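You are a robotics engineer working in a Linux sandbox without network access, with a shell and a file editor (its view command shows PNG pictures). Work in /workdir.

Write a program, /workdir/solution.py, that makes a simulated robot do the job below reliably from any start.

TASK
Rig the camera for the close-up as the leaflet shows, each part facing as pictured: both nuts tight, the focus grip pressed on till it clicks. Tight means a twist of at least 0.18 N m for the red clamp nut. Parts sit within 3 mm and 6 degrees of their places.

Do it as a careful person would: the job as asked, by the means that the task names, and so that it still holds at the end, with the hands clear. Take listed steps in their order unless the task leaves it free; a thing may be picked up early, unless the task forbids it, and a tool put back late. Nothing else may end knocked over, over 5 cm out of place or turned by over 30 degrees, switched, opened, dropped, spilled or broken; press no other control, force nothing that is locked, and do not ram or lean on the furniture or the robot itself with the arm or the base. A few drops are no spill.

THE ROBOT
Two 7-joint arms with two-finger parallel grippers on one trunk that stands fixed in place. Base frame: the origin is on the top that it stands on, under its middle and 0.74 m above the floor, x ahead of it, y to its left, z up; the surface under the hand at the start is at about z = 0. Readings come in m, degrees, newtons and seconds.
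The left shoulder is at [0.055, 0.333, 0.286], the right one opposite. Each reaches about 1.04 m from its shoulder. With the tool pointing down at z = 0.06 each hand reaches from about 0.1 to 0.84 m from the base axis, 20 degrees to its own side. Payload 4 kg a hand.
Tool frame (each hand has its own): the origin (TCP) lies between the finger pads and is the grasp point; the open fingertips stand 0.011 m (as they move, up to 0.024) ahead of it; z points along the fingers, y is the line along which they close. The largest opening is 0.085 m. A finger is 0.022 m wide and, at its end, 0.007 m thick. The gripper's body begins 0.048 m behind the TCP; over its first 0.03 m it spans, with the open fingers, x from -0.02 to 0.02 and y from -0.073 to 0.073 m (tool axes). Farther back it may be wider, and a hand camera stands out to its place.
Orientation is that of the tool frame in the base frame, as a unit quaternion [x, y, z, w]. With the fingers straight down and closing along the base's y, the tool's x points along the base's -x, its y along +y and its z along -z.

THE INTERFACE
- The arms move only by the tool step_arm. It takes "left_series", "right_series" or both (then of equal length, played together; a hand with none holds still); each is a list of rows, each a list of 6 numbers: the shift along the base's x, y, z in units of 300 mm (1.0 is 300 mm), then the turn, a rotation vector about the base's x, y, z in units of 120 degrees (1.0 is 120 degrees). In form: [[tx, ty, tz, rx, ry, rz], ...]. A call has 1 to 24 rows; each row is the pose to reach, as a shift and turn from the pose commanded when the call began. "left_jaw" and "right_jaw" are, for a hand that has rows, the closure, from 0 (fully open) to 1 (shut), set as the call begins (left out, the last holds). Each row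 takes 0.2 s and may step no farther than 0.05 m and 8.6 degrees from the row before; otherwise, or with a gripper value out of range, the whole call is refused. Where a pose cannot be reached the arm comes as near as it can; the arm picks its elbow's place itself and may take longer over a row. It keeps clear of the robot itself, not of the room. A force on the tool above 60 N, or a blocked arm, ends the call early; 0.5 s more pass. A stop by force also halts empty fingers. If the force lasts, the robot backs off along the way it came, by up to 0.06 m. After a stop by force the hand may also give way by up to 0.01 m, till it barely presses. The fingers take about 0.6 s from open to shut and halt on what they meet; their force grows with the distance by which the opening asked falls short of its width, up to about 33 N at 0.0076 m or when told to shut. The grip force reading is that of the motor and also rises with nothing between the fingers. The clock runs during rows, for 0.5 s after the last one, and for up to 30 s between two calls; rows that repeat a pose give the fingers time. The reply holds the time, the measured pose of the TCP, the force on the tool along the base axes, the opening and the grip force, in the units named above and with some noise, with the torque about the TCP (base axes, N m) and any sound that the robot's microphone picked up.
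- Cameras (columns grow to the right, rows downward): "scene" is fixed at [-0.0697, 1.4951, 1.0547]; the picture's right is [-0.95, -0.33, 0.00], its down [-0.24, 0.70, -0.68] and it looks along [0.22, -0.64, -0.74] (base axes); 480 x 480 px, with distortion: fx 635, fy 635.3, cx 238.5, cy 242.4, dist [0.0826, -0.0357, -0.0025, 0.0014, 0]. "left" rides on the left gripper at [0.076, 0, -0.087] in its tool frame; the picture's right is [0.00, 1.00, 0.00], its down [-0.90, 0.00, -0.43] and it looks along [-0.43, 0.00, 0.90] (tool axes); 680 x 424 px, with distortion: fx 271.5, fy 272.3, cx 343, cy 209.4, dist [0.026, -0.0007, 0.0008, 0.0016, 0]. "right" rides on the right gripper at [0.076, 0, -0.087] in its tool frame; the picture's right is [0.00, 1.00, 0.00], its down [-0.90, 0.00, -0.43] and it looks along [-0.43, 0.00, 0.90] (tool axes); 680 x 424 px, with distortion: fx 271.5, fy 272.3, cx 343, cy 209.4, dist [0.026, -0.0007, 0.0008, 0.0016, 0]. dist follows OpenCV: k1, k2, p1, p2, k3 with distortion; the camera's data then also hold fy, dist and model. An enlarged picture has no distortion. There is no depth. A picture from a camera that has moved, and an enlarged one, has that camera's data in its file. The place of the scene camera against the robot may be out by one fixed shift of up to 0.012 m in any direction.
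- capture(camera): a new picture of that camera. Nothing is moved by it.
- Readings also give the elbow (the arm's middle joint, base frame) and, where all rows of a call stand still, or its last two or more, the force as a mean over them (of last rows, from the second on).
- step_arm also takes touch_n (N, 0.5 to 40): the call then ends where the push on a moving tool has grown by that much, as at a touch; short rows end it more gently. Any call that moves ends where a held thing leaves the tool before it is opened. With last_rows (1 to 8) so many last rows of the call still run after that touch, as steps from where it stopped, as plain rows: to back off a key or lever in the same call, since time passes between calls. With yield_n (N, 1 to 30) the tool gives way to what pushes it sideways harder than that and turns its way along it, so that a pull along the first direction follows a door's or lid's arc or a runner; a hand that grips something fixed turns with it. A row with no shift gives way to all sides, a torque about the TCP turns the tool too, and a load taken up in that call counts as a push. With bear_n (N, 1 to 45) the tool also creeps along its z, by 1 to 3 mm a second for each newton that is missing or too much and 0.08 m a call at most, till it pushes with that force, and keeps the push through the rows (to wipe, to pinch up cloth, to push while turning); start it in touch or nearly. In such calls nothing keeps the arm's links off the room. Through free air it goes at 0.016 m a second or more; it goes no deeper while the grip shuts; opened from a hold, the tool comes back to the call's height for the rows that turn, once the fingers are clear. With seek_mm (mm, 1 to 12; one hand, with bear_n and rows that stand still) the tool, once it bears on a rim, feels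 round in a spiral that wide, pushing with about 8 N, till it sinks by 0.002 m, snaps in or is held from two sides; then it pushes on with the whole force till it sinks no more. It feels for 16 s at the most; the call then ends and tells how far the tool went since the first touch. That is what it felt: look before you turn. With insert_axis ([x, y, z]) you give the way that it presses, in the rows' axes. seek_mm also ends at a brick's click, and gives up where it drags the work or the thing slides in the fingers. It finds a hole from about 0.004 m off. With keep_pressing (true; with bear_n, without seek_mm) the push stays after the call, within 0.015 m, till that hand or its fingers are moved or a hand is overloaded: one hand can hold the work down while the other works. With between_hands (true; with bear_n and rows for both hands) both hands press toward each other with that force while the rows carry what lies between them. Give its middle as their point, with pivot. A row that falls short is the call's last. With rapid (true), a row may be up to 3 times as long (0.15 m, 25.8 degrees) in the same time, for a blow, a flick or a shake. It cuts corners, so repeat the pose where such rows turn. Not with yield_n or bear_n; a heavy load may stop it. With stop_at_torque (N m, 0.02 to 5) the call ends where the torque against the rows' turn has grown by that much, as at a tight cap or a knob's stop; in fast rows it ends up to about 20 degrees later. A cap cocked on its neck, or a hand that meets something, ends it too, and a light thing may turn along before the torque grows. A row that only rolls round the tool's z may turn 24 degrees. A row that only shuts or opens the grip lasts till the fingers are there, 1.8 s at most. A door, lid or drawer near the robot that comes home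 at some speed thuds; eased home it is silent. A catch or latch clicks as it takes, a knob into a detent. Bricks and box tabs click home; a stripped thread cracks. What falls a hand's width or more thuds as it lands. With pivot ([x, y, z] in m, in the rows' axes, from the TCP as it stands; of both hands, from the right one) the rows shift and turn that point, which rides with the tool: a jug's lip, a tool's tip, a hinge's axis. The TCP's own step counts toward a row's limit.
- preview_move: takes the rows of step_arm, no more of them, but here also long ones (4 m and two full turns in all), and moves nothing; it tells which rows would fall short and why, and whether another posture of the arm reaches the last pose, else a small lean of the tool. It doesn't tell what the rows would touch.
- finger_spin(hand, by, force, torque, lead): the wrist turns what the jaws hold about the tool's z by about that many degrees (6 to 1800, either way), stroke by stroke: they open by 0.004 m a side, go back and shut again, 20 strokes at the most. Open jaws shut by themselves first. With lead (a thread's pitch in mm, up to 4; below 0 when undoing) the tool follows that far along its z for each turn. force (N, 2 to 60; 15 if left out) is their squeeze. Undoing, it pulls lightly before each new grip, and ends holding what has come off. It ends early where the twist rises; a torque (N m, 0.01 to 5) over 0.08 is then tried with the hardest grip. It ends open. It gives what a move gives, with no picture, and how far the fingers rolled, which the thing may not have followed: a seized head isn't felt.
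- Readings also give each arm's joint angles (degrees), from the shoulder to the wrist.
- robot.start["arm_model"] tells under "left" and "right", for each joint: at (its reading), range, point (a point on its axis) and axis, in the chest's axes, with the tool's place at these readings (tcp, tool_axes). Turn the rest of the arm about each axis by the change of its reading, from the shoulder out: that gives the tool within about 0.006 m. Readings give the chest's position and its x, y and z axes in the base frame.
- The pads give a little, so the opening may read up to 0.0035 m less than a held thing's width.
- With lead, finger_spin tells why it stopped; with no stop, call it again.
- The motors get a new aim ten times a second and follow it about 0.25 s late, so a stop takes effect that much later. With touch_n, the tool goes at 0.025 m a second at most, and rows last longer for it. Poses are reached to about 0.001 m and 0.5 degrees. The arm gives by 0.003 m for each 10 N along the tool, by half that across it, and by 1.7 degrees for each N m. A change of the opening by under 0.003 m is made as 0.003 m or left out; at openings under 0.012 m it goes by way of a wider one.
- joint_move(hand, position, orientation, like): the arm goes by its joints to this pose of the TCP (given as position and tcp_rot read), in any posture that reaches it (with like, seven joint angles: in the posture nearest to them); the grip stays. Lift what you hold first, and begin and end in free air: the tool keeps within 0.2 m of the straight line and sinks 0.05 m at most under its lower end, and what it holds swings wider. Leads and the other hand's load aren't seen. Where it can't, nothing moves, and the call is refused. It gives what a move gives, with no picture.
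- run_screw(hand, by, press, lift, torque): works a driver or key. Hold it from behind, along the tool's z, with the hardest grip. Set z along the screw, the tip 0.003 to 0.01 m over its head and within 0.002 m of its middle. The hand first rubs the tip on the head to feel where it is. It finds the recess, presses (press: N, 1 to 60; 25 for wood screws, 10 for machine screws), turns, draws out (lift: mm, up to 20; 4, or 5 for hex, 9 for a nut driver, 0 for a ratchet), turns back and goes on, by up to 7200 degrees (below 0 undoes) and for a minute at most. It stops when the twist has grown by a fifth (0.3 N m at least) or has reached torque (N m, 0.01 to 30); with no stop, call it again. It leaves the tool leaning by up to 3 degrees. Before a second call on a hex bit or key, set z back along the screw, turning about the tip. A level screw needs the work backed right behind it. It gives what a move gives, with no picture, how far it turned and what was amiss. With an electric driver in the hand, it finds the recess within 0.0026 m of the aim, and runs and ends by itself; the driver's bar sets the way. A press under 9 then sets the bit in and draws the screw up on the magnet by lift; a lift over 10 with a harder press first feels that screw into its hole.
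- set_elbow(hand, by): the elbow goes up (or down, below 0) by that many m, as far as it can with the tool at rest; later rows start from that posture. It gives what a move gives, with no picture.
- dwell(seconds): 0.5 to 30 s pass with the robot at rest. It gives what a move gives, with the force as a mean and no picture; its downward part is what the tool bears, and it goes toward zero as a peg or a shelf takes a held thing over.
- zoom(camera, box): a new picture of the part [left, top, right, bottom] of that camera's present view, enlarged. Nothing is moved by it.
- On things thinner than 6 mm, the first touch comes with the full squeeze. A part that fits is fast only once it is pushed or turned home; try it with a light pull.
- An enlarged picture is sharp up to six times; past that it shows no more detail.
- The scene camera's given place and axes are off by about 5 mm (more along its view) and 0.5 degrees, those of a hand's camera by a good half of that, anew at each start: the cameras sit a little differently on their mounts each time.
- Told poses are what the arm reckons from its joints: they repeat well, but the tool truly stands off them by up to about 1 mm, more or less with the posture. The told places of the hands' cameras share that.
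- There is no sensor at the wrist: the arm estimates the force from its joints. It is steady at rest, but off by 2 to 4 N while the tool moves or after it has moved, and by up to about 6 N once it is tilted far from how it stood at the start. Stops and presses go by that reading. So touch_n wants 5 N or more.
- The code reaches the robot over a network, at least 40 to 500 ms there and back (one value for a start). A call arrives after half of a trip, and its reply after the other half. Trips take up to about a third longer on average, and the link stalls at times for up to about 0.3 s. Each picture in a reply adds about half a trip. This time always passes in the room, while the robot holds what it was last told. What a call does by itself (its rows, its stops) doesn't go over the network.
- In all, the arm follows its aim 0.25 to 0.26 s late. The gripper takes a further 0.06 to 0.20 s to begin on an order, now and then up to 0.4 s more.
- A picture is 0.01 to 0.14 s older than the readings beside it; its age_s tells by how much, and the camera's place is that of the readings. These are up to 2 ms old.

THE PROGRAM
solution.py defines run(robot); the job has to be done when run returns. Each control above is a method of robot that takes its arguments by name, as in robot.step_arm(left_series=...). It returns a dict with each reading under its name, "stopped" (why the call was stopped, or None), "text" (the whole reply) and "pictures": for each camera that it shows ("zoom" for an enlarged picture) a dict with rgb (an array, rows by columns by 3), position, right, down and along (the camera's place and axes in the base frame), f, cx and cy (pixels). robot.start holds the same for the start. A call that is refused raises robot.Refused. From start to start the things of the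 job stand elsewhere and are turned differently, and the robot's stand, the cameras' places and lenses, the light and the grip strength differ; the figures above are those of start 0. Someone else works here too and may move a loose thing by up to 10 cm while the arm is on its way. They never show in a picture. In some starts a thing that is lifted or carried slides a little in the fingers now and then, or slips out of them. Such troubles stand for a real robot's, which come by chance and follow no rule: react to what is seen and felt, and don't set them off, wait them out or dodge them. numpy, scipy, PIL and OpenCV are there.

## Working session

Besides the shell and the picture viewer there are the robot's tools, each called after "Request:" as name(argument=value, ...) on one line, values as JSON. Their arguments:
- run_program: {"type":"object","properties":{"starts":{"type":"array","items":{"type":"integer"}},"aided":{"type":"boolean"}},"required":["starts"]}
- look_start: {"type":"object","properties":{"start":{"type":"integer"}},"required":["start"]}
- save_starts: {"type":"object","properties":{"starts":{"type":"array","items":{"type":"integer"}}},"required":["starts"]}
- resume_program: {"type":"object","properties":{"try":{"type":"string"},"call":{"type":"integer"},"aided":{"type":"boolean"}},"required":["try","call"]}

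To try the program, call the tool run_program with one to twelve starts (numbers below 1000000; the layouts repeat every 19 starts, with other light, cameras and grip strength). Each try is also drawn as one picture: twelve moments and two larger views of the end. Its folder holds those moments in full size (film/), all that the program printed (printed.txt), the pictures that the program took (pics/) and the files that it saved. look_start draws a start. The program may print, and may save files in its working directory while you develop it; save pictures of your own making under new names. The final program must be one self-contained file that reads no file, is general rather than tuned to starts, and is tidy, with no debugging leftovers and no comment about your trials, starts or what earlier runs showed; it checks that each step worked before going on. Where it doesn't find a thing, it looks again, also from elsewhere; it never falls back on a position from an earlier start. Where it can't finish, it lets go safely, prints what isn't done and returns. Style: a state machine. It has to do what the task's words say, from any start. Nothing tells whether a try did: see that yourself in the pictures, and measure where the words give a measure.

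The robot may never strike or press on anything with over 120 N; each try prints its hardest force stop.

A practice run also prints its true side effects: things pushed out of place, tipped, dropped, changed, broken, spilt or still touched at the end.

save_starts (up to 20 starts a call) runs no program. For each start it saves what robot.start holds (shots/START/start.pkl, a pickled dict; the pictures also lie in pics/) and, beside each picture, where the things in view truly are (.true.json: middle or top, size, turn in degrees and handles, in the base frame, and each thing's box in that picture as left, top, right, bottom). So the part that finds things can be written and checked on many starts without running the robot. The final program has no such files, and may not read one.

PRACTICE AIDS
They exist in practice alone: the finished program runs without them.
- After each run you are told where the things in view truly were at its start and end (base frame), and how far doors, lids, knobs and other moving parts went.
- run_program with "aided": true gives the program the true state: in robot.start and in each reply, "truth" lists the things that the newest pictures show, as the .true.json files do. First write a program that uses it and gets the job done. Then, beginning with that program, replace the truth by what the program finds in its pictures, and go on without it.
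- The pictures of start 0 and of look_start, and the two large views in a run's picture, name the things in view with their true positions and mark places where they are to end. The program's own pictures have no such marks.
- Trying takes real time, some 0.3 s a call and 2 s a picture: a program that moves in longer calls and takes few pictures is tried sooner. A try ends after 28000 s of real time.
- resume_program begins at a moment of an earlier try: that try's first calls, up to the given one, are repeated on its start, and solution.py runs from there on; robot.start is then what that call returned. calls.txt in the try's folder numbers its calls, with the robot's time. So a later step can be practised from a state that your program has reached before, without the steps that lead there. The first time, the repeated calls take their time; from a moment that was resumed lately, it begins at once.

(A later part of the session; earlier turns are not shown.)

```bash
cd /workdir && cat w/src/40_bench.py
```

```text
# ---------------------------------------------------------------- what stands on the table

@dataclass(eq=False)
class Thing:
    """A recognised thing; `local` is its pose in its host's frame, or in the base frame if it has no host."""
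    kind: str
    local: np.ndarray
    host: 'Thing' = None

    @property
    def shape(self):
        return SHAPES[self.kind]

    @property
    def frame(self):
        return self.host.frame @ self.local if self.host else self.local

    @property
    def centre(self):
        return apply(self.frame, self.shape.middle)

    def put(self, frame, host=None):
        self.host, self.local = host, inverse(host.frame) @ frame if host else frame


def nearest_gap(points, solids, limit):
    """The least distance of the points from the (shape, pose) pairs, up to a limit."""
    low, high = points.min(0), points.max(0)
    for shape, frame in solids:
        corners = apply(frame, shape.corners)
        if (corners.min(0) - limit < high).all() and (corners.max(0) + limit > low).all():
            local = (points - frame[:3, 3]) @ frame[:3, :3]
            local = local[((local > shape.low - max(limit, 0)) & (local < shape.high + max(limit, 0))).all(1)]
            if len(local):
                limit = min(limit, shape.distance(local).min())
    return limit


def table_slack(kind):
    """The lens may lie in its cradle, and a rod in its rack or beside it."""
    return ON_TABLE + slack(0, 0, {'lens': 3, 'rod': 1}.get(kind, 0), 0, 0, 0)


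def likeliest(matches):
    """Of the (verdict, pose) pairs that score about best, the one with the most evidence; earlier ones win ties."""
    top = max((verdict.score for verdict, _ in matches), default=0.0)
    best = Verdict(evidence=-math.inf), None
    for verdict, frame in matches:
        if verdict.score >= 0.8 * top and verdict.evidence > best[0].evidence + 0.02 * abs(verdict.evidence):
            best = verdict, frame
    return best


def hops(frame):
    """Poses near a fitted one, from which a fit that has caught on the wrong one of two close edges comes free."""
    return ([raised(frame, height * MM) for height in (-12, -6, 6, 12)] + [frame @ pose(x * MM) for x in both(4)]
            + [frame @ turn((0, 1, 0), angle) for angle in both(6)])


def foot_first(part, frame, views):
    """A block's pose with its foot where it was taken to be, unless the chamfers show at the other end."""
    same, other = sorted((frame, upended(part.kind, frame)), key=lambda at: -at[:3, 2] @ part.frame[:3, 2])
    marks = [chamfer_strength(part.shape, at, views) for at in (same, other)]
    note('chamfers', *marks)
    return other if marks[1] > max(2 * marks[0], 0.3) and part.kind != 'clamp' else same


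class Bench:
    """The recognised things, the fixed obstacles and a map of where the table is bare."""

    def __init__(self, shoulders):
        self.things = []
        self.robot = [(SHAPES['trunk'], np.eye(4))] + [(SHAPES['column'], pose(*at[:2])) for at in shoulders]
        self.stands = []
        self.cells, self.bare = np.zeros((0, 3)), np.zeros(0, bool)
        self.clutter = None
        self.rejected = []
        self.fallen = set()

    def all_of(self, kind):
        return [thing for thing in self.things if thing.kind == kind]

    @property
    def sled(self):
        return self.all_of('sled')[0]

    def family(self, thing):
        """The thing and all that is mounted on it."""
        return [thing] + [member for child in self.things if child.host is thing for member in self.family(child)]

    def top_of(self, thing, *without):
        return max(apply(member.frame, member.shape.corners)[:, 2].max()
                   for member in self.family(thing) if member not in without)

    def pieces(self, thing):
        return [(member.shape, inverse(thing.frame) @ member.frame) for member in self.family(thing)]

    def solids(self, *without):
        return [(thing.shape, thing.frame) for thing in self.things if thing not in without] + self.robot + self.stands

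    def missing(self, kind):
        return max(sum(step[0] == kind for step in LEAFLET), 1) - len(self.all_of(kind))

    def lacks_parts(self):
        return any(self.missing(kind) for kind, _, _ in LEAFLET)

    def is_possible(self, kind, frame, others):
        """Whether a thing at this pose would lie outside all others, and is no look-alike seen through before."""
        shape = SHAPES[kind]
        core = apply(frame, (shape.probe[::4] + shape.middle) / 2)
        inside = sum(other.distance(apply(inverse(at), core)) < 0 for other, at in others)
        doubts = sum(name == kind and apart(frame, at)[0] < 0.015 for name, at in self.rejected)
        return np.mean(inside > 0) <= 0.12 and doubts < 2

    def restings(self, kind):
        """How a kind may be lying: as it was laid ready, or on any of its faces once one has fallen."""
        traits, poses = KINDS[kind], []
        if kind in self.fallen:
            poses = [lying(kind, spin) for spin in traits.falls]
            poses += [lying(kind, STANDING)] if kind == 'rod' else []
        return [pose(z=traits.rest * MM)] + poses

    def matches(self, kind, frame, views, reach, others):
        """Fits a kind near a pose: a rod also slid along, others turned end for end."""
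        shape, starts = SHAPES[kind], [frame]
        if kind == 'rod':
            starts += [frame @ pose(x * MM) for x in (-9, 9, -18, 18, -27, 27, -36, 36)]
        elif KINDS[kind].holds and (KINDS[kind].period == 360 or tilt_of(frame) > 30):
            starts.append(swivelled(frame, apply(frame, shape.middle), UP, 180))
        frames = [fit(alone(shape), start, views, reach, table_slack(kind), others) for start in starts]
        return [(judge(shape, at, views, others), at) for at in frames]

    def guesses(self, kind, sweep, restings, others, count):
        """The likeliest rough poses of a kind in a sweep, for the ways of lying that are given."""
        found = []
        for resting in restings:
            period = KINDS[kind].period if tilt_of(resting) < 1 or tilt_of(resting) > 179 else 360
            found += sweep.search(SHAPES[kind], resting, period or 1, 14 if len(restings) == 1 else 3)
        poses = [at for _, at in sorted(found, key=lambda match: -match[0])[:300]]
        return list(islice((at for at in poses if self.is_possible(kind, at, others)), count))

    def locate(self, kind, sweep, known=None):
        """The verdict on the likeliest level pose of a kind in a sweep, and that pose; `known` is to be found again."""
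        others, restings = self.solids(known), self.restings(kind)
        found = self.matches(kind, known.frame, sweep.views, 8 * MM, others) if known else []
        for resting in restings:
            for guess in self.guesses(kind, sweep, [resting], others, 2 if known or len(restings) > 1 else 4):
                found += [match for match in self.matches(kind, guess, sweep.views, 5 * MM, others)
                          if self.is_possible(kind, match[1], others)]
        return likeliest(found)

    def locate_askew(self, kind, sweep, best, known=None):
        """The (verdict, pose) pair so far, or a clearly better one in which the part leans or lies on something."""
        def rated(starts, reach):
            frames = [fit(alone(shape), start, sweep.views, reach, ASKEW, others) for start in starts if start is not None]
            frames = [upended(kind, at) if kind in BLOCKS and tilt_of(at) > 120 else at for at in frames]
            return [(judge(shape, at, sweep.views, others), at) for at in frames]

        shape, others = SHAPES[kind], self.solids(known)
        floors = np.arange(0, self.top_of(self.sled), STOREY)
        if known:
            floors = [max(apply(known.frame, shape.vertices)[:, 2].min() - STOREY / 2, 0)]
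        level = [best[1]] + [at for resting in self.restings(kind) for at in self.guesses(kind, sweep, [resting], others, 1)]
        for floor in floors:
            starts = self.guesses(kind, sweep, [raised(at, floor) for at in leanings(kind)], others, 12)
            found, level = rated(starts + level, 8 * MM), []
            found += rated(hops(likeliest(found)[1]), 4 * MM) if found else []
            rival = likeliest([(verdict, at) for verdict, at in found
                               if apply(at, shape.vertices)[:, 2].min() > -3 * MM and self.is_possible(kind, at, others)])
            if rival[0].edges > best[0].edges + 0.07 and rival[0].score > best[0].score:
                best = rival
            if best[0].edges > 0.6 and best[0].score > KINDS[kind].proof:
                break
        return best

    def recognise(self, kind, sweep, strictness=1.0, askew=False):
        """Adds as many things of a kind as are missing and can be made out in the sweep."""
        while self.missing(kind) > 0:
            verdict, frame = self.locate(kind, sweep)
            if askew:
                verdict, frame = self.locate_askew(kind, sweep, (verdict, frame))
            if verdict.score < KINDS[kind].proof * strictness or askew and verdict.edges < 0.5:
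                return
            self.things.append(Thing(kind, frame))

    def refresh(self, views, place, knocked):
        """Follows or forgets the loose things near a place that have shifted, and looks there for all that is missing."""
        sweep = Sweep(views, place - 0.18, place + 0.18, 0.16)
        for thing in [thing for thing in self.things[1:] if not thing.host and np.abs(thing.centre - place)[:2].max() < 0.18]:
            others, proof = self.solids(thing), KINDS[thing.kind].proof
            frame = fit(alone(thing.shape), thing.frame, views, 4 * MM, table_slack(thing.kind), others)
            verdict = judge(thing.shape, frame, views, others)
            if verdict.extent > 1 and verdict.edges < 0.55:
                rival, frame = self.locate(thing.kind, sweep, thing)
                if rival.score > max(proof, verdict.score + 0.1):
                    thing.put(frame)
                elif verdict.score < 0.6 * proof and KINDS[thing.kind].holds:
                    self.things.remove(thing)
                    self.fallen |= {thing.kind} if knocked else set()
        for kind in KINDS:
            self.recognise(kind, sweep, askew=kind in self.fallen)

    def recognise_all(self, views, strictness=1.0):
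        """Looks for everything that is missing, large things first, and again for racks that their parts half hide."""
        y = self.sled.frame[1, 3]
        sweep = Sweep(views, (-0.04, y - 0.46), (0.7, y + 0.42), 0.16)
        for kind in (*KINDS, 'rod rack', 'card rack'):
            if self.missing(kind) > 0 and kind in CARDS and self.all_of('card rack'):
                middle = self.all_of('card rack')[0].frame[:2, 3]
                self.recognise(kind, Sweep(views, middle - 0.08, middle + 0.08), strictness)
            if self.missing(kind) > 0:
                self.recognise(kind, sweep, strictness)
            if kind == 'rod rack' and not self.stands:
                self.place_leaflets(views)
        return sweep

    def place_leaflets(self, views):
        """The leaflet leans behind the racks; the place to its right belongs to another job's leaflet."""
        guesses = [pose(*(rack.frame[:2, 3] + offset)) for kind, offset in
                   (('card rack', (0.035, 0.26)), ('rod rack', (0.045, 0))) for rack in self.all_of(kind)]
        guesses.append(pose(*(self.sled.frame[:2, 3] + (0.15, 0))))
        freedom = ON_TABLE * [1, 1, 1, 1, 1, 0.05]
        frames = [fit(alone(SHAPES['leaflet']), guess, views, 0.012, freedom, self.solids()) for guess in guesses]
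        frame = max(frames, key=lambda at: judge(SHAPES['leaflet'], at, views, self.solids()).edges)
        self.stands = [(SHAPES['leaflet stand'], frame @ pose(y=y)) for y in (0, -0.68)]

    def map_table(self, sweep):
        """Marks where the table is bare but for the parts, and where something low stands that is no part of the kit."""
        shares = []
        for layer in (0, 3):
            plain_sum, total = 0, 0
            for image, weight, view in sweep.flattened(layer):
                colours = cv2.blur(image / view.grey, (3, 3))
                value, spread = colours.max(2), np.ptp(colours, axis=2)
                plain_sum += weight * ((spread < 0.11 * value) & (value > 0.55) & (value < 1.42))
                total += weight
            shares.append((plain_sum / (total + 1e-6), total))
        step = (slice(sweep.pad, -sweep.pad, 3),) * 2
        self.cells = np.dstack([sweep.grid[step], np.full(sweep.grid[step].shape[:2], 0.01)]).reshape(-1, 3)
        self.bare = ((shares[0][0] > 0.5) & (shares[0][1] > 0.3))[step].ravel()
        foreign = ((shares[1][0] < 0.12) & (shares[1][1] > 0.6))[step].ravel()
        for shape, frame in self.solids():
            foreign &= shape.distance(apply(inverse(frame), self.cells)) > 0.016
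        for thing in self.things:
            if KINDS[thing.kind].holds and not KINDS[thing.kind].rest:
                self.bare |= thing.shape.distance(apply(inverse(thing.frame), self.cells)) < 0.02
        self.clutter = cKDTree(np.vstack([self.cells[foreign], -UP]))

    def occupy(self, shape, frame):
        """Notes that something stands where the shape would lie at this pose."""
        self.bare &= shape.distance(apply(inverse(frame), self.cells)) > 0.02

    def free_spots(self, part):
        """The roomiest places on bare table near the sled, and a search tree of the places that are taken."""
        taken = ~self.bare | (np.abs(self.cells[:, 1] - self.sled.centre[1]) > 0.39)
        for shape, frame in self.solids(part):
            taken |= shape.distance(apply(inverse(frame), self.cells)) < 0.004
        tree = cKDTree(self.cells[taken, :2])
        room = tree.query(self.cells[:, :2])[0] * (self.cells[:, 0] > 0.05) * (self.cells[:, 0] < 0.5)
        spots = []
        while room.max() > 0.025 and len(spots) < 16:
            spots.append(self.cells[room.argmax(), :2])
            room[np.linalg.norm(self.cells[:, :2] - spots[-1], axis=1) < 0.06] = 0
        return spots, tree
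```

```bash
cd /workdir && cat w/src/50_arm.py w/src/70_pilot.py
```

```text
# ---------------------------------------------------------------- the arms

UPPER_ARM, FOREARM, WRIST = 0.4208, 0.3143, 0.3095
FULL_OPENING = 0.0853
STRAIGHT_DOWN = np.diag([-1.0, 1.0, -1.0, 1.0])
TOUCHED = 'it touched something'


class Setback(Exception):
    """A step did not work out; the state machine decides what to try next."""


def fingertip(width):
    """How far the fingertips stand ahead of the TCP at an opening."""
    return math.sqrt(0.0571 ** 2 - (width / 2 - 0.005) ** 2) - 0.032


@lru_cache(maxsize=None)
def gripper_shape(millimetres, extra=0.0):
    """Fingers, links and palm at an opening; extra (mm) widens them for hiding parts of a picture."""
    inner, tip = millimetres / 2, fingertip(millimetres * MM) / MM
    solids = [box(both(20 + extra), both(40), (-100, -47), DARK)]
    for side in (-1, 1):
        def slab(half, corners):
            return (*(np.array([(x, side * y, z) for y, z in corners]) for x in both(half + extra)), DARK)
        near, far, end = inner - extra / 2, inner + 7.3 + extra, tip + 2 * extra
        solids += [slab(11, [(near, end), (far, end), (far, tip - 38), (near, tip - 38)]),
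                   slab(9, [(inner + 7, tip - 9), (far + 2, tip - 9), (far + 3, tip - 38), (inner + 7, tip - 38)]),
                   slab(19.5, [(inner + 1, end - 38), (inner + 13, end - 34), (inner + 32 + extra, end - 46),
                               (72 + extra, -90), (8, -100)])]
    return Shape(solids)


WRIST_SKIN = Shape([drum(2, (0, 0), 40, (-310, -90), DARK), box((-53, -30), both(20), (-128, -78), DARK),
                    box((38, 96), both(20), (-112, -68), DARK), box((35, 92), both(47), (-180, -130), DARK)]).skin(0.02)


@lru_cache(maxsize=None)
def hand_skin(millimetres, spacing):
    """Surface points of the whole hand: the pads first, then the rest."""
    points = gripper_shape(millimetres).skin(spacing)
    pads = points[:, 2] > fingertip(millimetres * MM) - 0.034
    rest = points[~pads]
    rest = rest[np.unique(np.round(rest / 0.009), axis=0, return_index=True)[1]]
    return points[pads], np.vstack([rest, WRIST_SKIN])


def tool_pose(position, yaw, lean=(0.0, 0.0)):
    """The tool pointing down at a yaw, then leaning about its own x and y (degrees)."""
    return pose(*position, yaw) @ STRAIGHT_DOWN @ turn([lean[0], lean[1], 0], 1)


def yaw_and_lean(tool):
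    """The inverse of tool_pose for the orientation."""
    up = -tool[2, :3]
    axis = np.cross(up, UP)
    lean = unit(axis) * math.degrees(math.atan2(np.linalg.norm(axis), up[2]))
    return yaw_of(tool @ turn(-lean, 1) @ STRAIGHT_DOWN), lean[:2]


class Arm:
    """One arm with its gripper and hand camera."""

    def __init__(self, link, side):
        self.link, self.side, self.sign = link, side, 1 if side == 'left' else -1
        self.shoulder = np.array(link.reply['chest position']) if 'chest position' in link.reply else UP * 0.2856
        base = link.robot.start['arm_model'][side]['point']
        self.shoulder = self.shoulder + [base[0][0], base[0][1], base[1][2]]
        self.lens = link.robot.start['pictures'][side]
        self.told_mount = inverse(self.tool) @ frame_of(self.lens)
        self.correction = np.eye(4)
        self.calibrated, self.casts = False, []
        self.aim, self.samples = self.tool, 1

    def reading(self, name):
        return self.link.reply[f'{self.side}_{name}']

    @property
    def tool(self):
        frame = shift(self.reading('position'))
        frame[:3, :3] = Rotation.from_quat(self.reading('tcp_rot')).as_matrix()
        return frame

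    @property
    def width(self):
        return self.reading('grip_width')

    @property
    def mount(self):
        return self.told_mount @ self.correction

    def posture(self, tool):
        """Joint angles and elbow with the elbow up, or None where the pose is out of reach."""
        wrist = tool[:3, 3] - WRIST * tool[:3, 2] - self.shoulder
        cosine = (wrist @ wrist - UPPER_ARM ** 2 - FOREARM ** 2) / (2 * UPPER_ARM * FOREARM)
        if not -0.8 < cosine < 0.975:
            return None
        bend, bearing = math.acos(cosine), math.atan2(wrist[1], wrist[0])
        lift = (math.atan2(math.hypot(*wrist[:2]), wrist[2])
                - math.atan2(FOREARM * math.sin(bend), UPPER_ARM + FOREARM * cosine))
        out, aside = (np.array([math.cos(a), math.sin(a), 0]) for a in (bearing, bearing + math.pi / 2))
        forearm = out * math.sin(lift + bend) + UP * math.cos(lift + bend)
        under = out * math.cos(lift + bend) - UP * math.sin(lift + bend)
        hand = np.array([under, aside, forearm]) @ tool[:3, :3]
        joints = np.degrees([-self.sign * bearing, lift, 0, bend, self.sign * math.atan2(hand[1, 2], hand[0, 2]),
                             math.acos(np.clip(hand[2, 2], -1, 1)), self.sign * math.atan2(-hand[2, 1], hand[2, 0])])
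        if not 12 < joints[5] < 113 or abs(joints[0]) > 150 or abs(joints[4]) > 100:
            return None
        return joints, self.shoulder + UPPER_ARM * (out * math.sin(lift) + UP * math.cos(lift))

    def links(self, tool):
        """Points along the upper arm, forearm and hand, or None where the pose is out of reach."""
        posture = self.posture(tool)
        if posture is None:
            return None
        joints = [self.shoulder, posture[1], tool[:3, 3] - WRIST * tool[:3, 2], tool[:3, 3]]
        return np.vstack([np.linspace(a, b, 6) for a, b in zip(joints, joints[1:])])

    def polar(self, tool):
        """Radius and bearing from the shoulder, height, yaw and the two leans."""
        offset, (yaw, lean) = tool[:2, 3] - self.shoulder[:2], yaw_and_lean(tool)
        return np.r_[np.hypot(*offset), math.degrees(math.atan2(offset[1], offset[0])), tool[2, 3], yaw, lean]

    def at_polar(self, radius, bearing, height, yaw, *lean):
        place = apply(pose(*self.shoulder[:2], 0, bearing), (radius, 0, height))
        return tool_pose(place, yaw, lean or (0, 0))

    def swing(self, start, goal, bulge=0.0, pace=1.0):
        """Poses on an arc round the shoulder; the hand rolls the way that keeps its last joint within range."""
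        first, last = self.polar(start), self.polar(goal)
        postures = [self.posture(at) for at in (start, goal)]
        rolls = [posture[0][6] if posture else self.sign * wrap(at[1] + 180 - at[3])
                 for posture, at in zip(postures, (first, last))]
        present = self.reading('joint angles')[6]
        if abs(wrap(present - rolls[0])) < 90:
            rolls[0] = present - wrap(present - rolls[0])
        yaw = first[3] + last[1] - first[1] - self.sign * (rolls[1] - rolls[0])
        last[3] = yaw + wrap(last[3] - yaw)
        step = last - first
        length = np.linalg.norm([abs(step[0]) + 3.2 * abs(bulge), step[2],
                                 math.radians(step[1]) * (max(first[0], last[0]) + max(bulge, 0))])
        count = int(max(length / 0.044, np.linalg.norm(step[3:]) / 7.5) / pace) + 1
        return [self.at_polar(*(first + step * t + [bulge * math.sin(math.pi * t), 0, 0, 0, 0, 0]))
                for t in np.arange(1, count + 1) / count]

    def play(self, poses, width=None, **options):
        """Runs through the poses, one a row; gives why it stopped early, or None."""
        if width is not None:
            options[f'{self.side}_jaw'] = float(np.clip(1 - width / FULL_OPENING, 0, 1))
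        for first in range(0, len(poses), 20):
            way = [self.aim] + poses[first:first + 20]
            steps = [difference(self.aim, goal) for goal in way[1:]]
            rows = [np.r_[step[:3] / 0.3, np.degrees(step[3:]) / 120].tolist() for step in steps]
            reply = self.link.call('step_arm', **{f'{self.side}_series': rows}, **options)
            distance, angle = apart(self.tool, way[-1])
            if "row's line" in (reply['stopped'] or ''):
                passed = [self.aim] + [at for ends in zip(way, way[1:]) for at in between(*ends, 0.5 * MM)]
                self.aim = min(passed, key=lambda at: np.linalg.norm(at[:3, 3] - self.reading('position')))
                return TOUCHED
            if reply['stopped'] or 'out of reach' in reply['text']:
                self.forget_aim()
                if reply['stopped'] or distance > 6 * MM or angle > 4:
                    return reply['stopped'] or 'its pose is out of reach'
            elif np.linalg.norm(self.reading('wrist_force')) > 12:
                self.aim = way[-1]
            elif distance > 4 * MM or angle > 2:
                self.forget_aim()
            else:
                self.samples += 1
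                self.aim = nudged(way[-1], difference(way[-1], self.tool) * max(1 / self.samples, 0.15))
        return None

    def forget_aim(self):
        """Rows count from the commanded pose; after a stop the measured pose is all that is known of it."""
        self.aim, self.samples = self.tool, 1

    def set_width(self, width):
        return self.play([self.aim], width)

    def raise_elbow(self):
        posture = self.posture(self.tool)
        sag = posture[1][2] - self.reading('elbow')[2] if posture else 0.0
        if sag > 0.07:
            self.link.call('set_elbow', hand=self.side, by=float(sag))

    def is_twisted(self):
        """Whether the shoulder or the wrist has drifted far out of the posture that plans are made for."""
        posture, joints = self.posture(self.tool), self.reading('joint angles')
        return abs(joints[2]) > 80 or joints[5] < 0 or bool(posture) and abs(joints[0] - posture[0][0]) > 70

    def untwist(self, tool):
        self.link.call('joint_move', hand=self.side, position=tool[:3, 3].tolist(), like=self.posture(tool)[0].tolist(),
                       orientation=Rotation.from_matrix(tool[:3, :3]).as_quat().tolist())
        self.forget_aim()

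    def look(self, points=None, margin=0.0):
        """A picture enlarged on the given points, or of the whole view; its colour cast is that of all so far."""
        size = np.array(self.lens['rgb'].shape[1::-1])
        low, high = np.zeros(2), size
        if points is not None:
            wide = View(self.lens['rgb'], self.tool @ self.mount, self.lens['f'], self.lens['cx'], self.lens['cy'])
            pixels = np.clip(wide.project(points), 0, size)
            pad = margin * wide.f / np.linalg.norm(points.mean(0) - wide.eye) + 4
            low, high = np.maximum(pixels.min(0) - pad, 0), np.minimum(pixels.max(0) + pad, size)
            half = size / 2 * np.clip(((high - low) / size).max(), 0.2, 1)
            middle = np.clip((low + high) / 2, half, size - half)
            low, high = middle - half, middle + half
        picture = self.link.call('zoom', camera=self.side, box=[int(round(v)) for v in (*low, *high)])['pictures']['zoom']
        tool = frame_of(picture) @ inverse(self.told_mount)
        view = View(picture['rgb'], tool @ self.mount, picture['f'], picture['cx'], picture['cy'],
                    [(gripper_shape(round(self.width / MM), 1.5), tool)], tool)
        self.casts.append(unit(view.grey))
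        view.grey = np.median(self.casts, 0) * np.linalg.norm(view.grey)
        return view


def between(start, goal, pace):
    """Evenly spaced poses on the straight way to the goal."""
    step = difference(start, goal)
    count = max(1, math.ceil(max(np.linalg.norm(step[:3]) / pace, math.degrees(np.linalg.norm(step[3:])) / 7)))
    return [nudged(start, step * (i + 1) / count) for i in range(count)]


def frame_of(picture):
    frame = shift(picture['position'])
    frame[:3, :3] = Rotation.from_matrix(np.c_[picture['right'], picture['down'], picture['along']]).as_matrix()
    return frame


class Link:
    """The robot, its latest reply and the sounds that it has heard."""

    def __init__(self, robot):
        self.robot, self.reply, self.heard = robot, robot.start, ''

    def call(self, name, **arguments):
        try:
            reply = getattr(self.robot, name)(**arguments)
        except self.robot.Refused as refusal:
            raise Setback(f'{name} was refused: {refusal}') from None
        self.reply = {**self.reply, **reply}
        self.heard += reply['text'].partition('heard:')[2].partition('\n')[0]
        return reply


# ---------------------------------------------------------------- moving and measuring

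SURVEY_HEIGHT = 0.36
FIRST_STOPS = ((0.3, 60, 0), (0.55, 35, 12), (0.3, 10, 0), (0.55, -2, 12), (0.3, -35, 0))
MORE_STOPS = ((0.56, -35, 15), (0.68, -55, 25), (0.45, -68, 0), (0.53, 70, 12), (0.3, 100, 0))
TOUCH = 7.0

# How freely a fit may move a thing that is expected to be so.
ASSEMBLED = slack(1.5, 1.5, 0.5, 0.15, 0.15, 0.6)
MEASURED = slack(0.3, 0.3, 0.1, 0.2, 0.2, 0.4)
SEATED = slack(0.8, 0.8, 3, 1.5, 1.5, 1.5)
TIPPING = slack(0.3, 0.3, 2, 3, 3, 0.4)
GRIPPED = slack(2, 0.5, 0.4, 0.3, 0.7, 0.5)
CARRIED = slack(0.3, 0.3, 0.8, 0.3, 1.2, 0.4)

# How a part may slide between the pads: down and aside (mm), round (degrees), the fit's freedom, and the doubt of it.
SLIDES = ([(down, 0, 0, slack(0.3, 0.3, 2, 0.3, 1, 0.4), 1.07) for down in (2.5, 5, 7.5, 10, 13, -3)]
          + [(0, aside, 0, slack(3, 0.3, 1, 0.3, 1, 0.4), 1.14) for aside in (-6, -3, 3, 6)]
          + [(down, 0, angle, slack(0.3, 0.3, 2, 0.3, 5, 0.4), 1.14) for down in (0, 4) for angle in (-12, -7, -3, 3, 7, 12)])


class Pilot:
    """Moves one arm at a time while the other rests, and measures things with its camera."""

    def __init__(self, robot):
        self.link = Link(robot)
        self.arms = [Arm(self.link, side) for side in ('left', 'right')]
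        self.bench = Bench([arm.shoulder for arm in self.arms])
        self.planner = Planner(self.bench, self.arms)
        self.part, self.held = None, None

    def load(self):
        """The held part's shape and its pose in the tool's frame, or None."""
        return None if self.held is None else (self.part.shape, self.held)

    def obstacles(self, *without):
        return self.bench.solids(*without, *([] if self.held is None else [self.part]))

    def follow(self, poses, width=None, **options):
        stopped = self.arm.play(poses, width, **options)
        if stopped:
            raise Setback(f'the {self.arm.side} arm stopped: {stopped}')

    def line(self, goal, pace=0.03, width=None, **options):
        """A straight move; pace is the length of a row."""
        self.follow(between(self.arm.aim, goal, pace), width, **options)

    def way_to(self, goal, opening=FULL_OPENING):
        """Poses that lead to the goal, if need be by the arm's rest pose; None if there is no free way."""
        def route(start, end):
            width = opening if self.held is None else self.arm.width
            return self.planner.route(self.arm, start, end, width, self.obstacles(), self.load())

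        direct, rest = route(self.arm.aim, goal), self.planner.rests[self.arm]
        legs = [direct] if direct else [route(self.arm.aim, rest), route(rest, goal)]
        return sum(legs, []) if all(legs) else None

    def reach(self, goal, opening=FULL_OPENING):
        """Goes to the goal with the held part, or else at this opening; tells whether there was a free way."""
        poses = goal is not None and self.way_to(goal, opening)
        if poses:
            self.follow(poses, opening if self.held is None else None)
            self.arm.raise_elbow()
        return bool(poses)

    def travel(self, goal, opening=FULL_OPENING):
        if not self.reach(goal, opening):
            raise Setback('there is no free way')

    def rest_pose(self, arm):
        """Folded and high: the left arm turned aside, the right one no farther than the kit needs."""
        if arm.side == 'left':
            return arm.at_polar(0.3, 100, SURVEY_HEIGHT, 280)
        aside = self.bench.sled.frame[1, 3] - 0.62 - arm.shoulder[1]
        bearing = math.degrees(math.asin(np.clip(aside / 0.27, -0.87, 0.77)))
        return arm.at_polar(0.27, bearing, SURVEY_HEIGHT, bearing + 180)

    def park(self):
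        self.travel(self.planner.rests[self.arm])

    def use(self, arm):
        if arm is not self.arm:
            self.park()
            self.arm = arm
        if arm.is_twisted():
            with suppress(Setback):
                self.park()
            if arm.tool[2, 3] < SURVEY_HEIGHT - 0.02:
                self.line(raised(arm.aim, SURVEY_HEIGHT - arm.tool[2, 3]))
            arm.untwist(self.planner.rests[arm])

    def use_eye(self, place):
        """Takes the left arm, whose camera is the better known, if it can look down on the place."""
        left = self.arms[0]
        self.use(left if left.posture(tool_pose(place + UP * 0.15, 180)) else self.arm)

    def fold(self):
        """Raises both hands and draws the right one in, before anything is known of the table."""
        for self.arm in self.arms[::-1]:
            place = self.arm.polar(self.arm.tool)
            place[2] = SURVEY_HEIGHT
            self.line(self.arm.at_polar(*place), 0.04, FULL_OPENING)
            if self.arm.side == 'right':
                self.line(self.arm.at_polar(0.27, *place[1:]), 0.04)
            self.planner.rests[self.arm] = self.arm.tool

    def make_room(self):
        """Turns the right arm out of the kit's part of the table."""
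        left, right = self.arms
        self.arm = right
        self.follow(right.swing(right.tool, self.rest_pose(right)))
        right.raise_elbow()
        self.arm = left
        self.planner.rests = {arm: self.rest_pose(arm) for arm in self.arms}

    def look(self, points=None, margin=0.012):
        view = self.arm.look(points, margin)
        view.blockers += self.bench.robot
        return view

    def look_at(self, thing, margin=0.012):
        return self.look(apply(thing.frame, thing.shape.corners), margin)

    def near_pads(self, frame):
        """The part's corners at this pose, as far as they lie near the pads."""
        return np.clip(apply(frame, self.part.shape.corners), *(self.arm.tool[:3, 3] + side for side in both(0.09)))

    def hide_load(self, view):
        """Counts the held part among what blocks the view."""
        if self.held is not None:
            view.blockers.append((self.part.shape, view.tool @ self.held))
        return view

    def look_across(self, thing, tool, margin):
        """A picture of the thing with the hand turned a quarter from this pose, as a list of one or none."""
        roll = (self.arm.posture(tool) or [np.zeros(7)])[0][6] * self.arm.sign
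        side = self.planner.vantage(self.arm, thing.centre, 0.11, yaw_and_lean(tool)[0] + math.copysign(90, roll),
                                    self.obstacles())
        return [self.look_at(thing, margin)] if self.reach(side) else []

    def tour(self, stops, turned=0):
        """Whole pictures from high stops (radius, bearing, lean) of the left arm that lie over the kit."""
        self.use(self.arms[0])
        views = []
        for radius, bearing, lean in stops:
            tool = self.arm.at_polar(radius, bearing, SURVEY_HEIGHT + 0.01, bearing + 180 + turned, 0, lean)
            over_kit = all(-0.4 < tool[1, 3] - sled.frame[1, 3] < 0.5 for sled in self.bench.all_of('sled'))
            if over_kit and self.planner.reaches(self.arm, tool) and self.reach(tool):
                views.append(self.look())
        return views

    def circle(self, target, distance, turns, points=None, margin=0.012):
        """Pictures of a place with the hand turned by each of the angles from its middle roll."""
        bearing, views = self.arm.polar(shift(target))[1], []
        for angle in turns:
            tool = self.planner.vantage(self.arm, target, distance, bearing + 180 + angle, self.obstacles(), self.load())
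            if self.reach(tool):
                views.append(self.hide_load(self.look(points, margin)))
        return views

    def calibrate_on(self, thing, earlier=()):
        """Finds how the camera sits on the hand, from pictures all round a thing."""
        height = self.bench.top_of(thing) - thing.centre[2]
        points = thing.centre + np.clip(apply(thing.frame, thing.shape.corners) - thing.centre, -0.08, 0.08)
        views = self.circle(thing.centre, height + 0.06, (-135, -45, 45, 135), points)
        views += self.circle(thing.centre, height + 0.17, (90, -90), points)
        if len(views) >= 3:
            frame, self.arm.correction = calibrate(
                self.bench.pieces(thing), thing.frame, views + list(earlier), self.arm.correction, 8 * MM,
                self.obstacles(*self.bench.family(thing)))
            thing.put(frame, thing.host)
            self.arm.calibrated = thing is self.bench.sled

    def refit(self, thing, views, reach, freedom, *without):
        """Fits a thing with all that is mounted on it; gives its pose and the share of its edges that were found."""
        members = [member for member in self.bench.family(thing) if member not in without]
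        pieces = [(member.shape, inverse(thing.frame) @ member.frame) for member in members]
        others = self.obstacles(*members)
        frame = fit(pieces, thing.frame, views, reach, freedom, others)
        found = edges_of(pieces, frame, views, MM, others)
        return frame, np.concatenate([edges.matched for edges in found]).mean() if found else 0.0

    def measure_sled(self, views, reach, *without):
        """Follows the sled where it has shifted a little; tells whether it was made out."""
        sled = self.bench.sled
        frame, share = self.refit(sled, views, reach, ASSEMBLED, *without)
        note('sled', share, difference(sled.frame, frame) * 1e3)
        if share > 0.4:
            sled.put(frame)
        return share > 0.4

    def find_sled(self):
        """Looks for the sled round the place where it last stood."""
        sled = self.bench.sled
        before, middle = sled.frame, sled.frame[:2, 3]
        views = self.circle(sled.centre, self.bench.top_of(sled) + 0.15, (-80, 0, 80))
        guesses = Sweep(views, middle - 0.14, middle + 0.14, 0.17).search(sled.shape, np.eye(4), 360, 3)
        matches = []
        for guess in [before] + [frame for _, frame in guesses]:
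            sled.put(guess)
            matches.append(self.refit(sled, views, 8 * MM, ON_TABLE))
        frame, share = max(matches, key=lambda match: match[1])
        note('find sled', share, difference(before, frame) * 1e3)
        sled.put(frame if share > 0.35 else before)
        if share <= 0.35:
            raise Setback('the sled is not in sight')

    def fit_load(self, view, held, reach, freedom):
        """Fits the held part, which turns about the pads; its pose is given and returned in the tool's frame."""
        pads = pose(z=fingertip(self.arm.width) - 8 * MM)
        pieces = [(self.part.shape, inverse(pads) @ held)]
        frame = fit(pieces, view.tool @ pads, [view], reach, freedom, self.obstacles(self.part), view.tool[:3, :3])
        return inverse(view.tool) @ frame @ inverse(pads) @ held

    def judge_load(self, view, held):
        return judge(self.part.shape, view.tool @ held, [view], self.obstacles(self.part))

    def rate_load(self, view, held):
        """How well a picture bears out a pose in the hand, with weight on the edges that a slide would move."""
        edges = find_edges(view, self.part.shape, view.tool @ held, MM, self.obstacles(self.part))
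        if edges is None:
            return 0.0
        telling, verdict = np.abs(edges.normals @ view.tool[:3, 1]) < 0.7, self.judge_load(view, held)
        return (verdict.edges + edges.matched[telling].sum() / (telling.sum() + 1)) * (0.3 + 0.7 * verdict.colours)

    def track_load(self, view):
        """The held part's pose in the tool's frame, where it may have slid; of a rod no end is in view."""
        best = self.fit_load(view, self.held, 1.5 * MM, CARRIED)
        rating, pads = self.rate_load(view, best), UP * (fingertip(self.arm.width) - 8 * MM)
        for down, aside, angle, freedom, doubt in SLIDES if self.part.kind != 'rod' else ():
            slide = shift((-view.tool[2, :3] * [down, 0, down] + [aside, 0, 0]) * MM)
            held = self.fit_load(view, swivelled(slide @ self.held, pads, (0, 1, 0), angle), 2.5 * MM, freedom)
            rival = self.rate_load(view, held) / doubt
            if rival > rating:
                best, rating = held, rival
        note('load', self.judge_load(view, best), rating, (best[:3, 3] - self.held[:3, 3]) * 1e3, np.degrees(difference(self.held, best)[3:]))
        return best

    def is_tipped(self, bar, view):
        """Whether the bar has been pushed askew on its seat."""
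        before, level = bar.frame, self.refit(bar, [view], 1.5 * MM, MEASURED)[1]
        fits = []
        for angle in (0, -4, 4, -8, 8):
            bar.put(before @ turn((1, 0, 0), angle), bar.host)
            fits.append(self.refit(bar, [view], 2.5 * MM, TIPPING))
        bar.put(before, bar.host)
        frame, share = max(fits, key=lambda pair: pair[1])
        note('bar', level, share, apart(before, frame))
        return apart(before, frame)[1] > 2.2 and share > level + 0.1

    def appraise(self, part, goal, views):
        """The verdict on a part that was left at its goal, and its pose: on its seat, or perched on the guides."""
        shape, others, guide = part.shape, self.obstacles(part), KINDS[part.kind].guide * MM
        starts = [raised(goal, guide * share) for share in (0.25, 0.5, 1)]
        for axis, sign in product((1,) if part.kind in ('rod', 'lens') else (0, 1), (-1, 1)):
            angle = min(math.degrees(guide / 1.5 / (shape.high - shape.low)[1 - axis]), 12)
            starts.append(raised(goal, min(guide / 3, 8 * MM)) @ turn(np.eye(3)[axis], sign * angle))
        frames = [fit(alone(shape), goal, views, 3 * MM, SEATED, others)]
        frames += [fit(alone(shape), start, views, 5 * MM, ASKEW, others) for start in starts]
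        seated, *rivals = [(judge(shape, frame, views, others), frame) for frame in frames]
        rival = max(rivals, key=lambda match: match[0].score)
        note('appraise', seated[0], (inverse(goal) @ seated[1])[:3, 3] * 1e3, rival[0], (inverse(goal) @ rival[1])[:3, 3] * 1e3, apart(goal, rival[1])[1])
        return rival if rival[0].edges > seated[0].edges + 0.1 and rival[0].score > seated[0].score else seated
```

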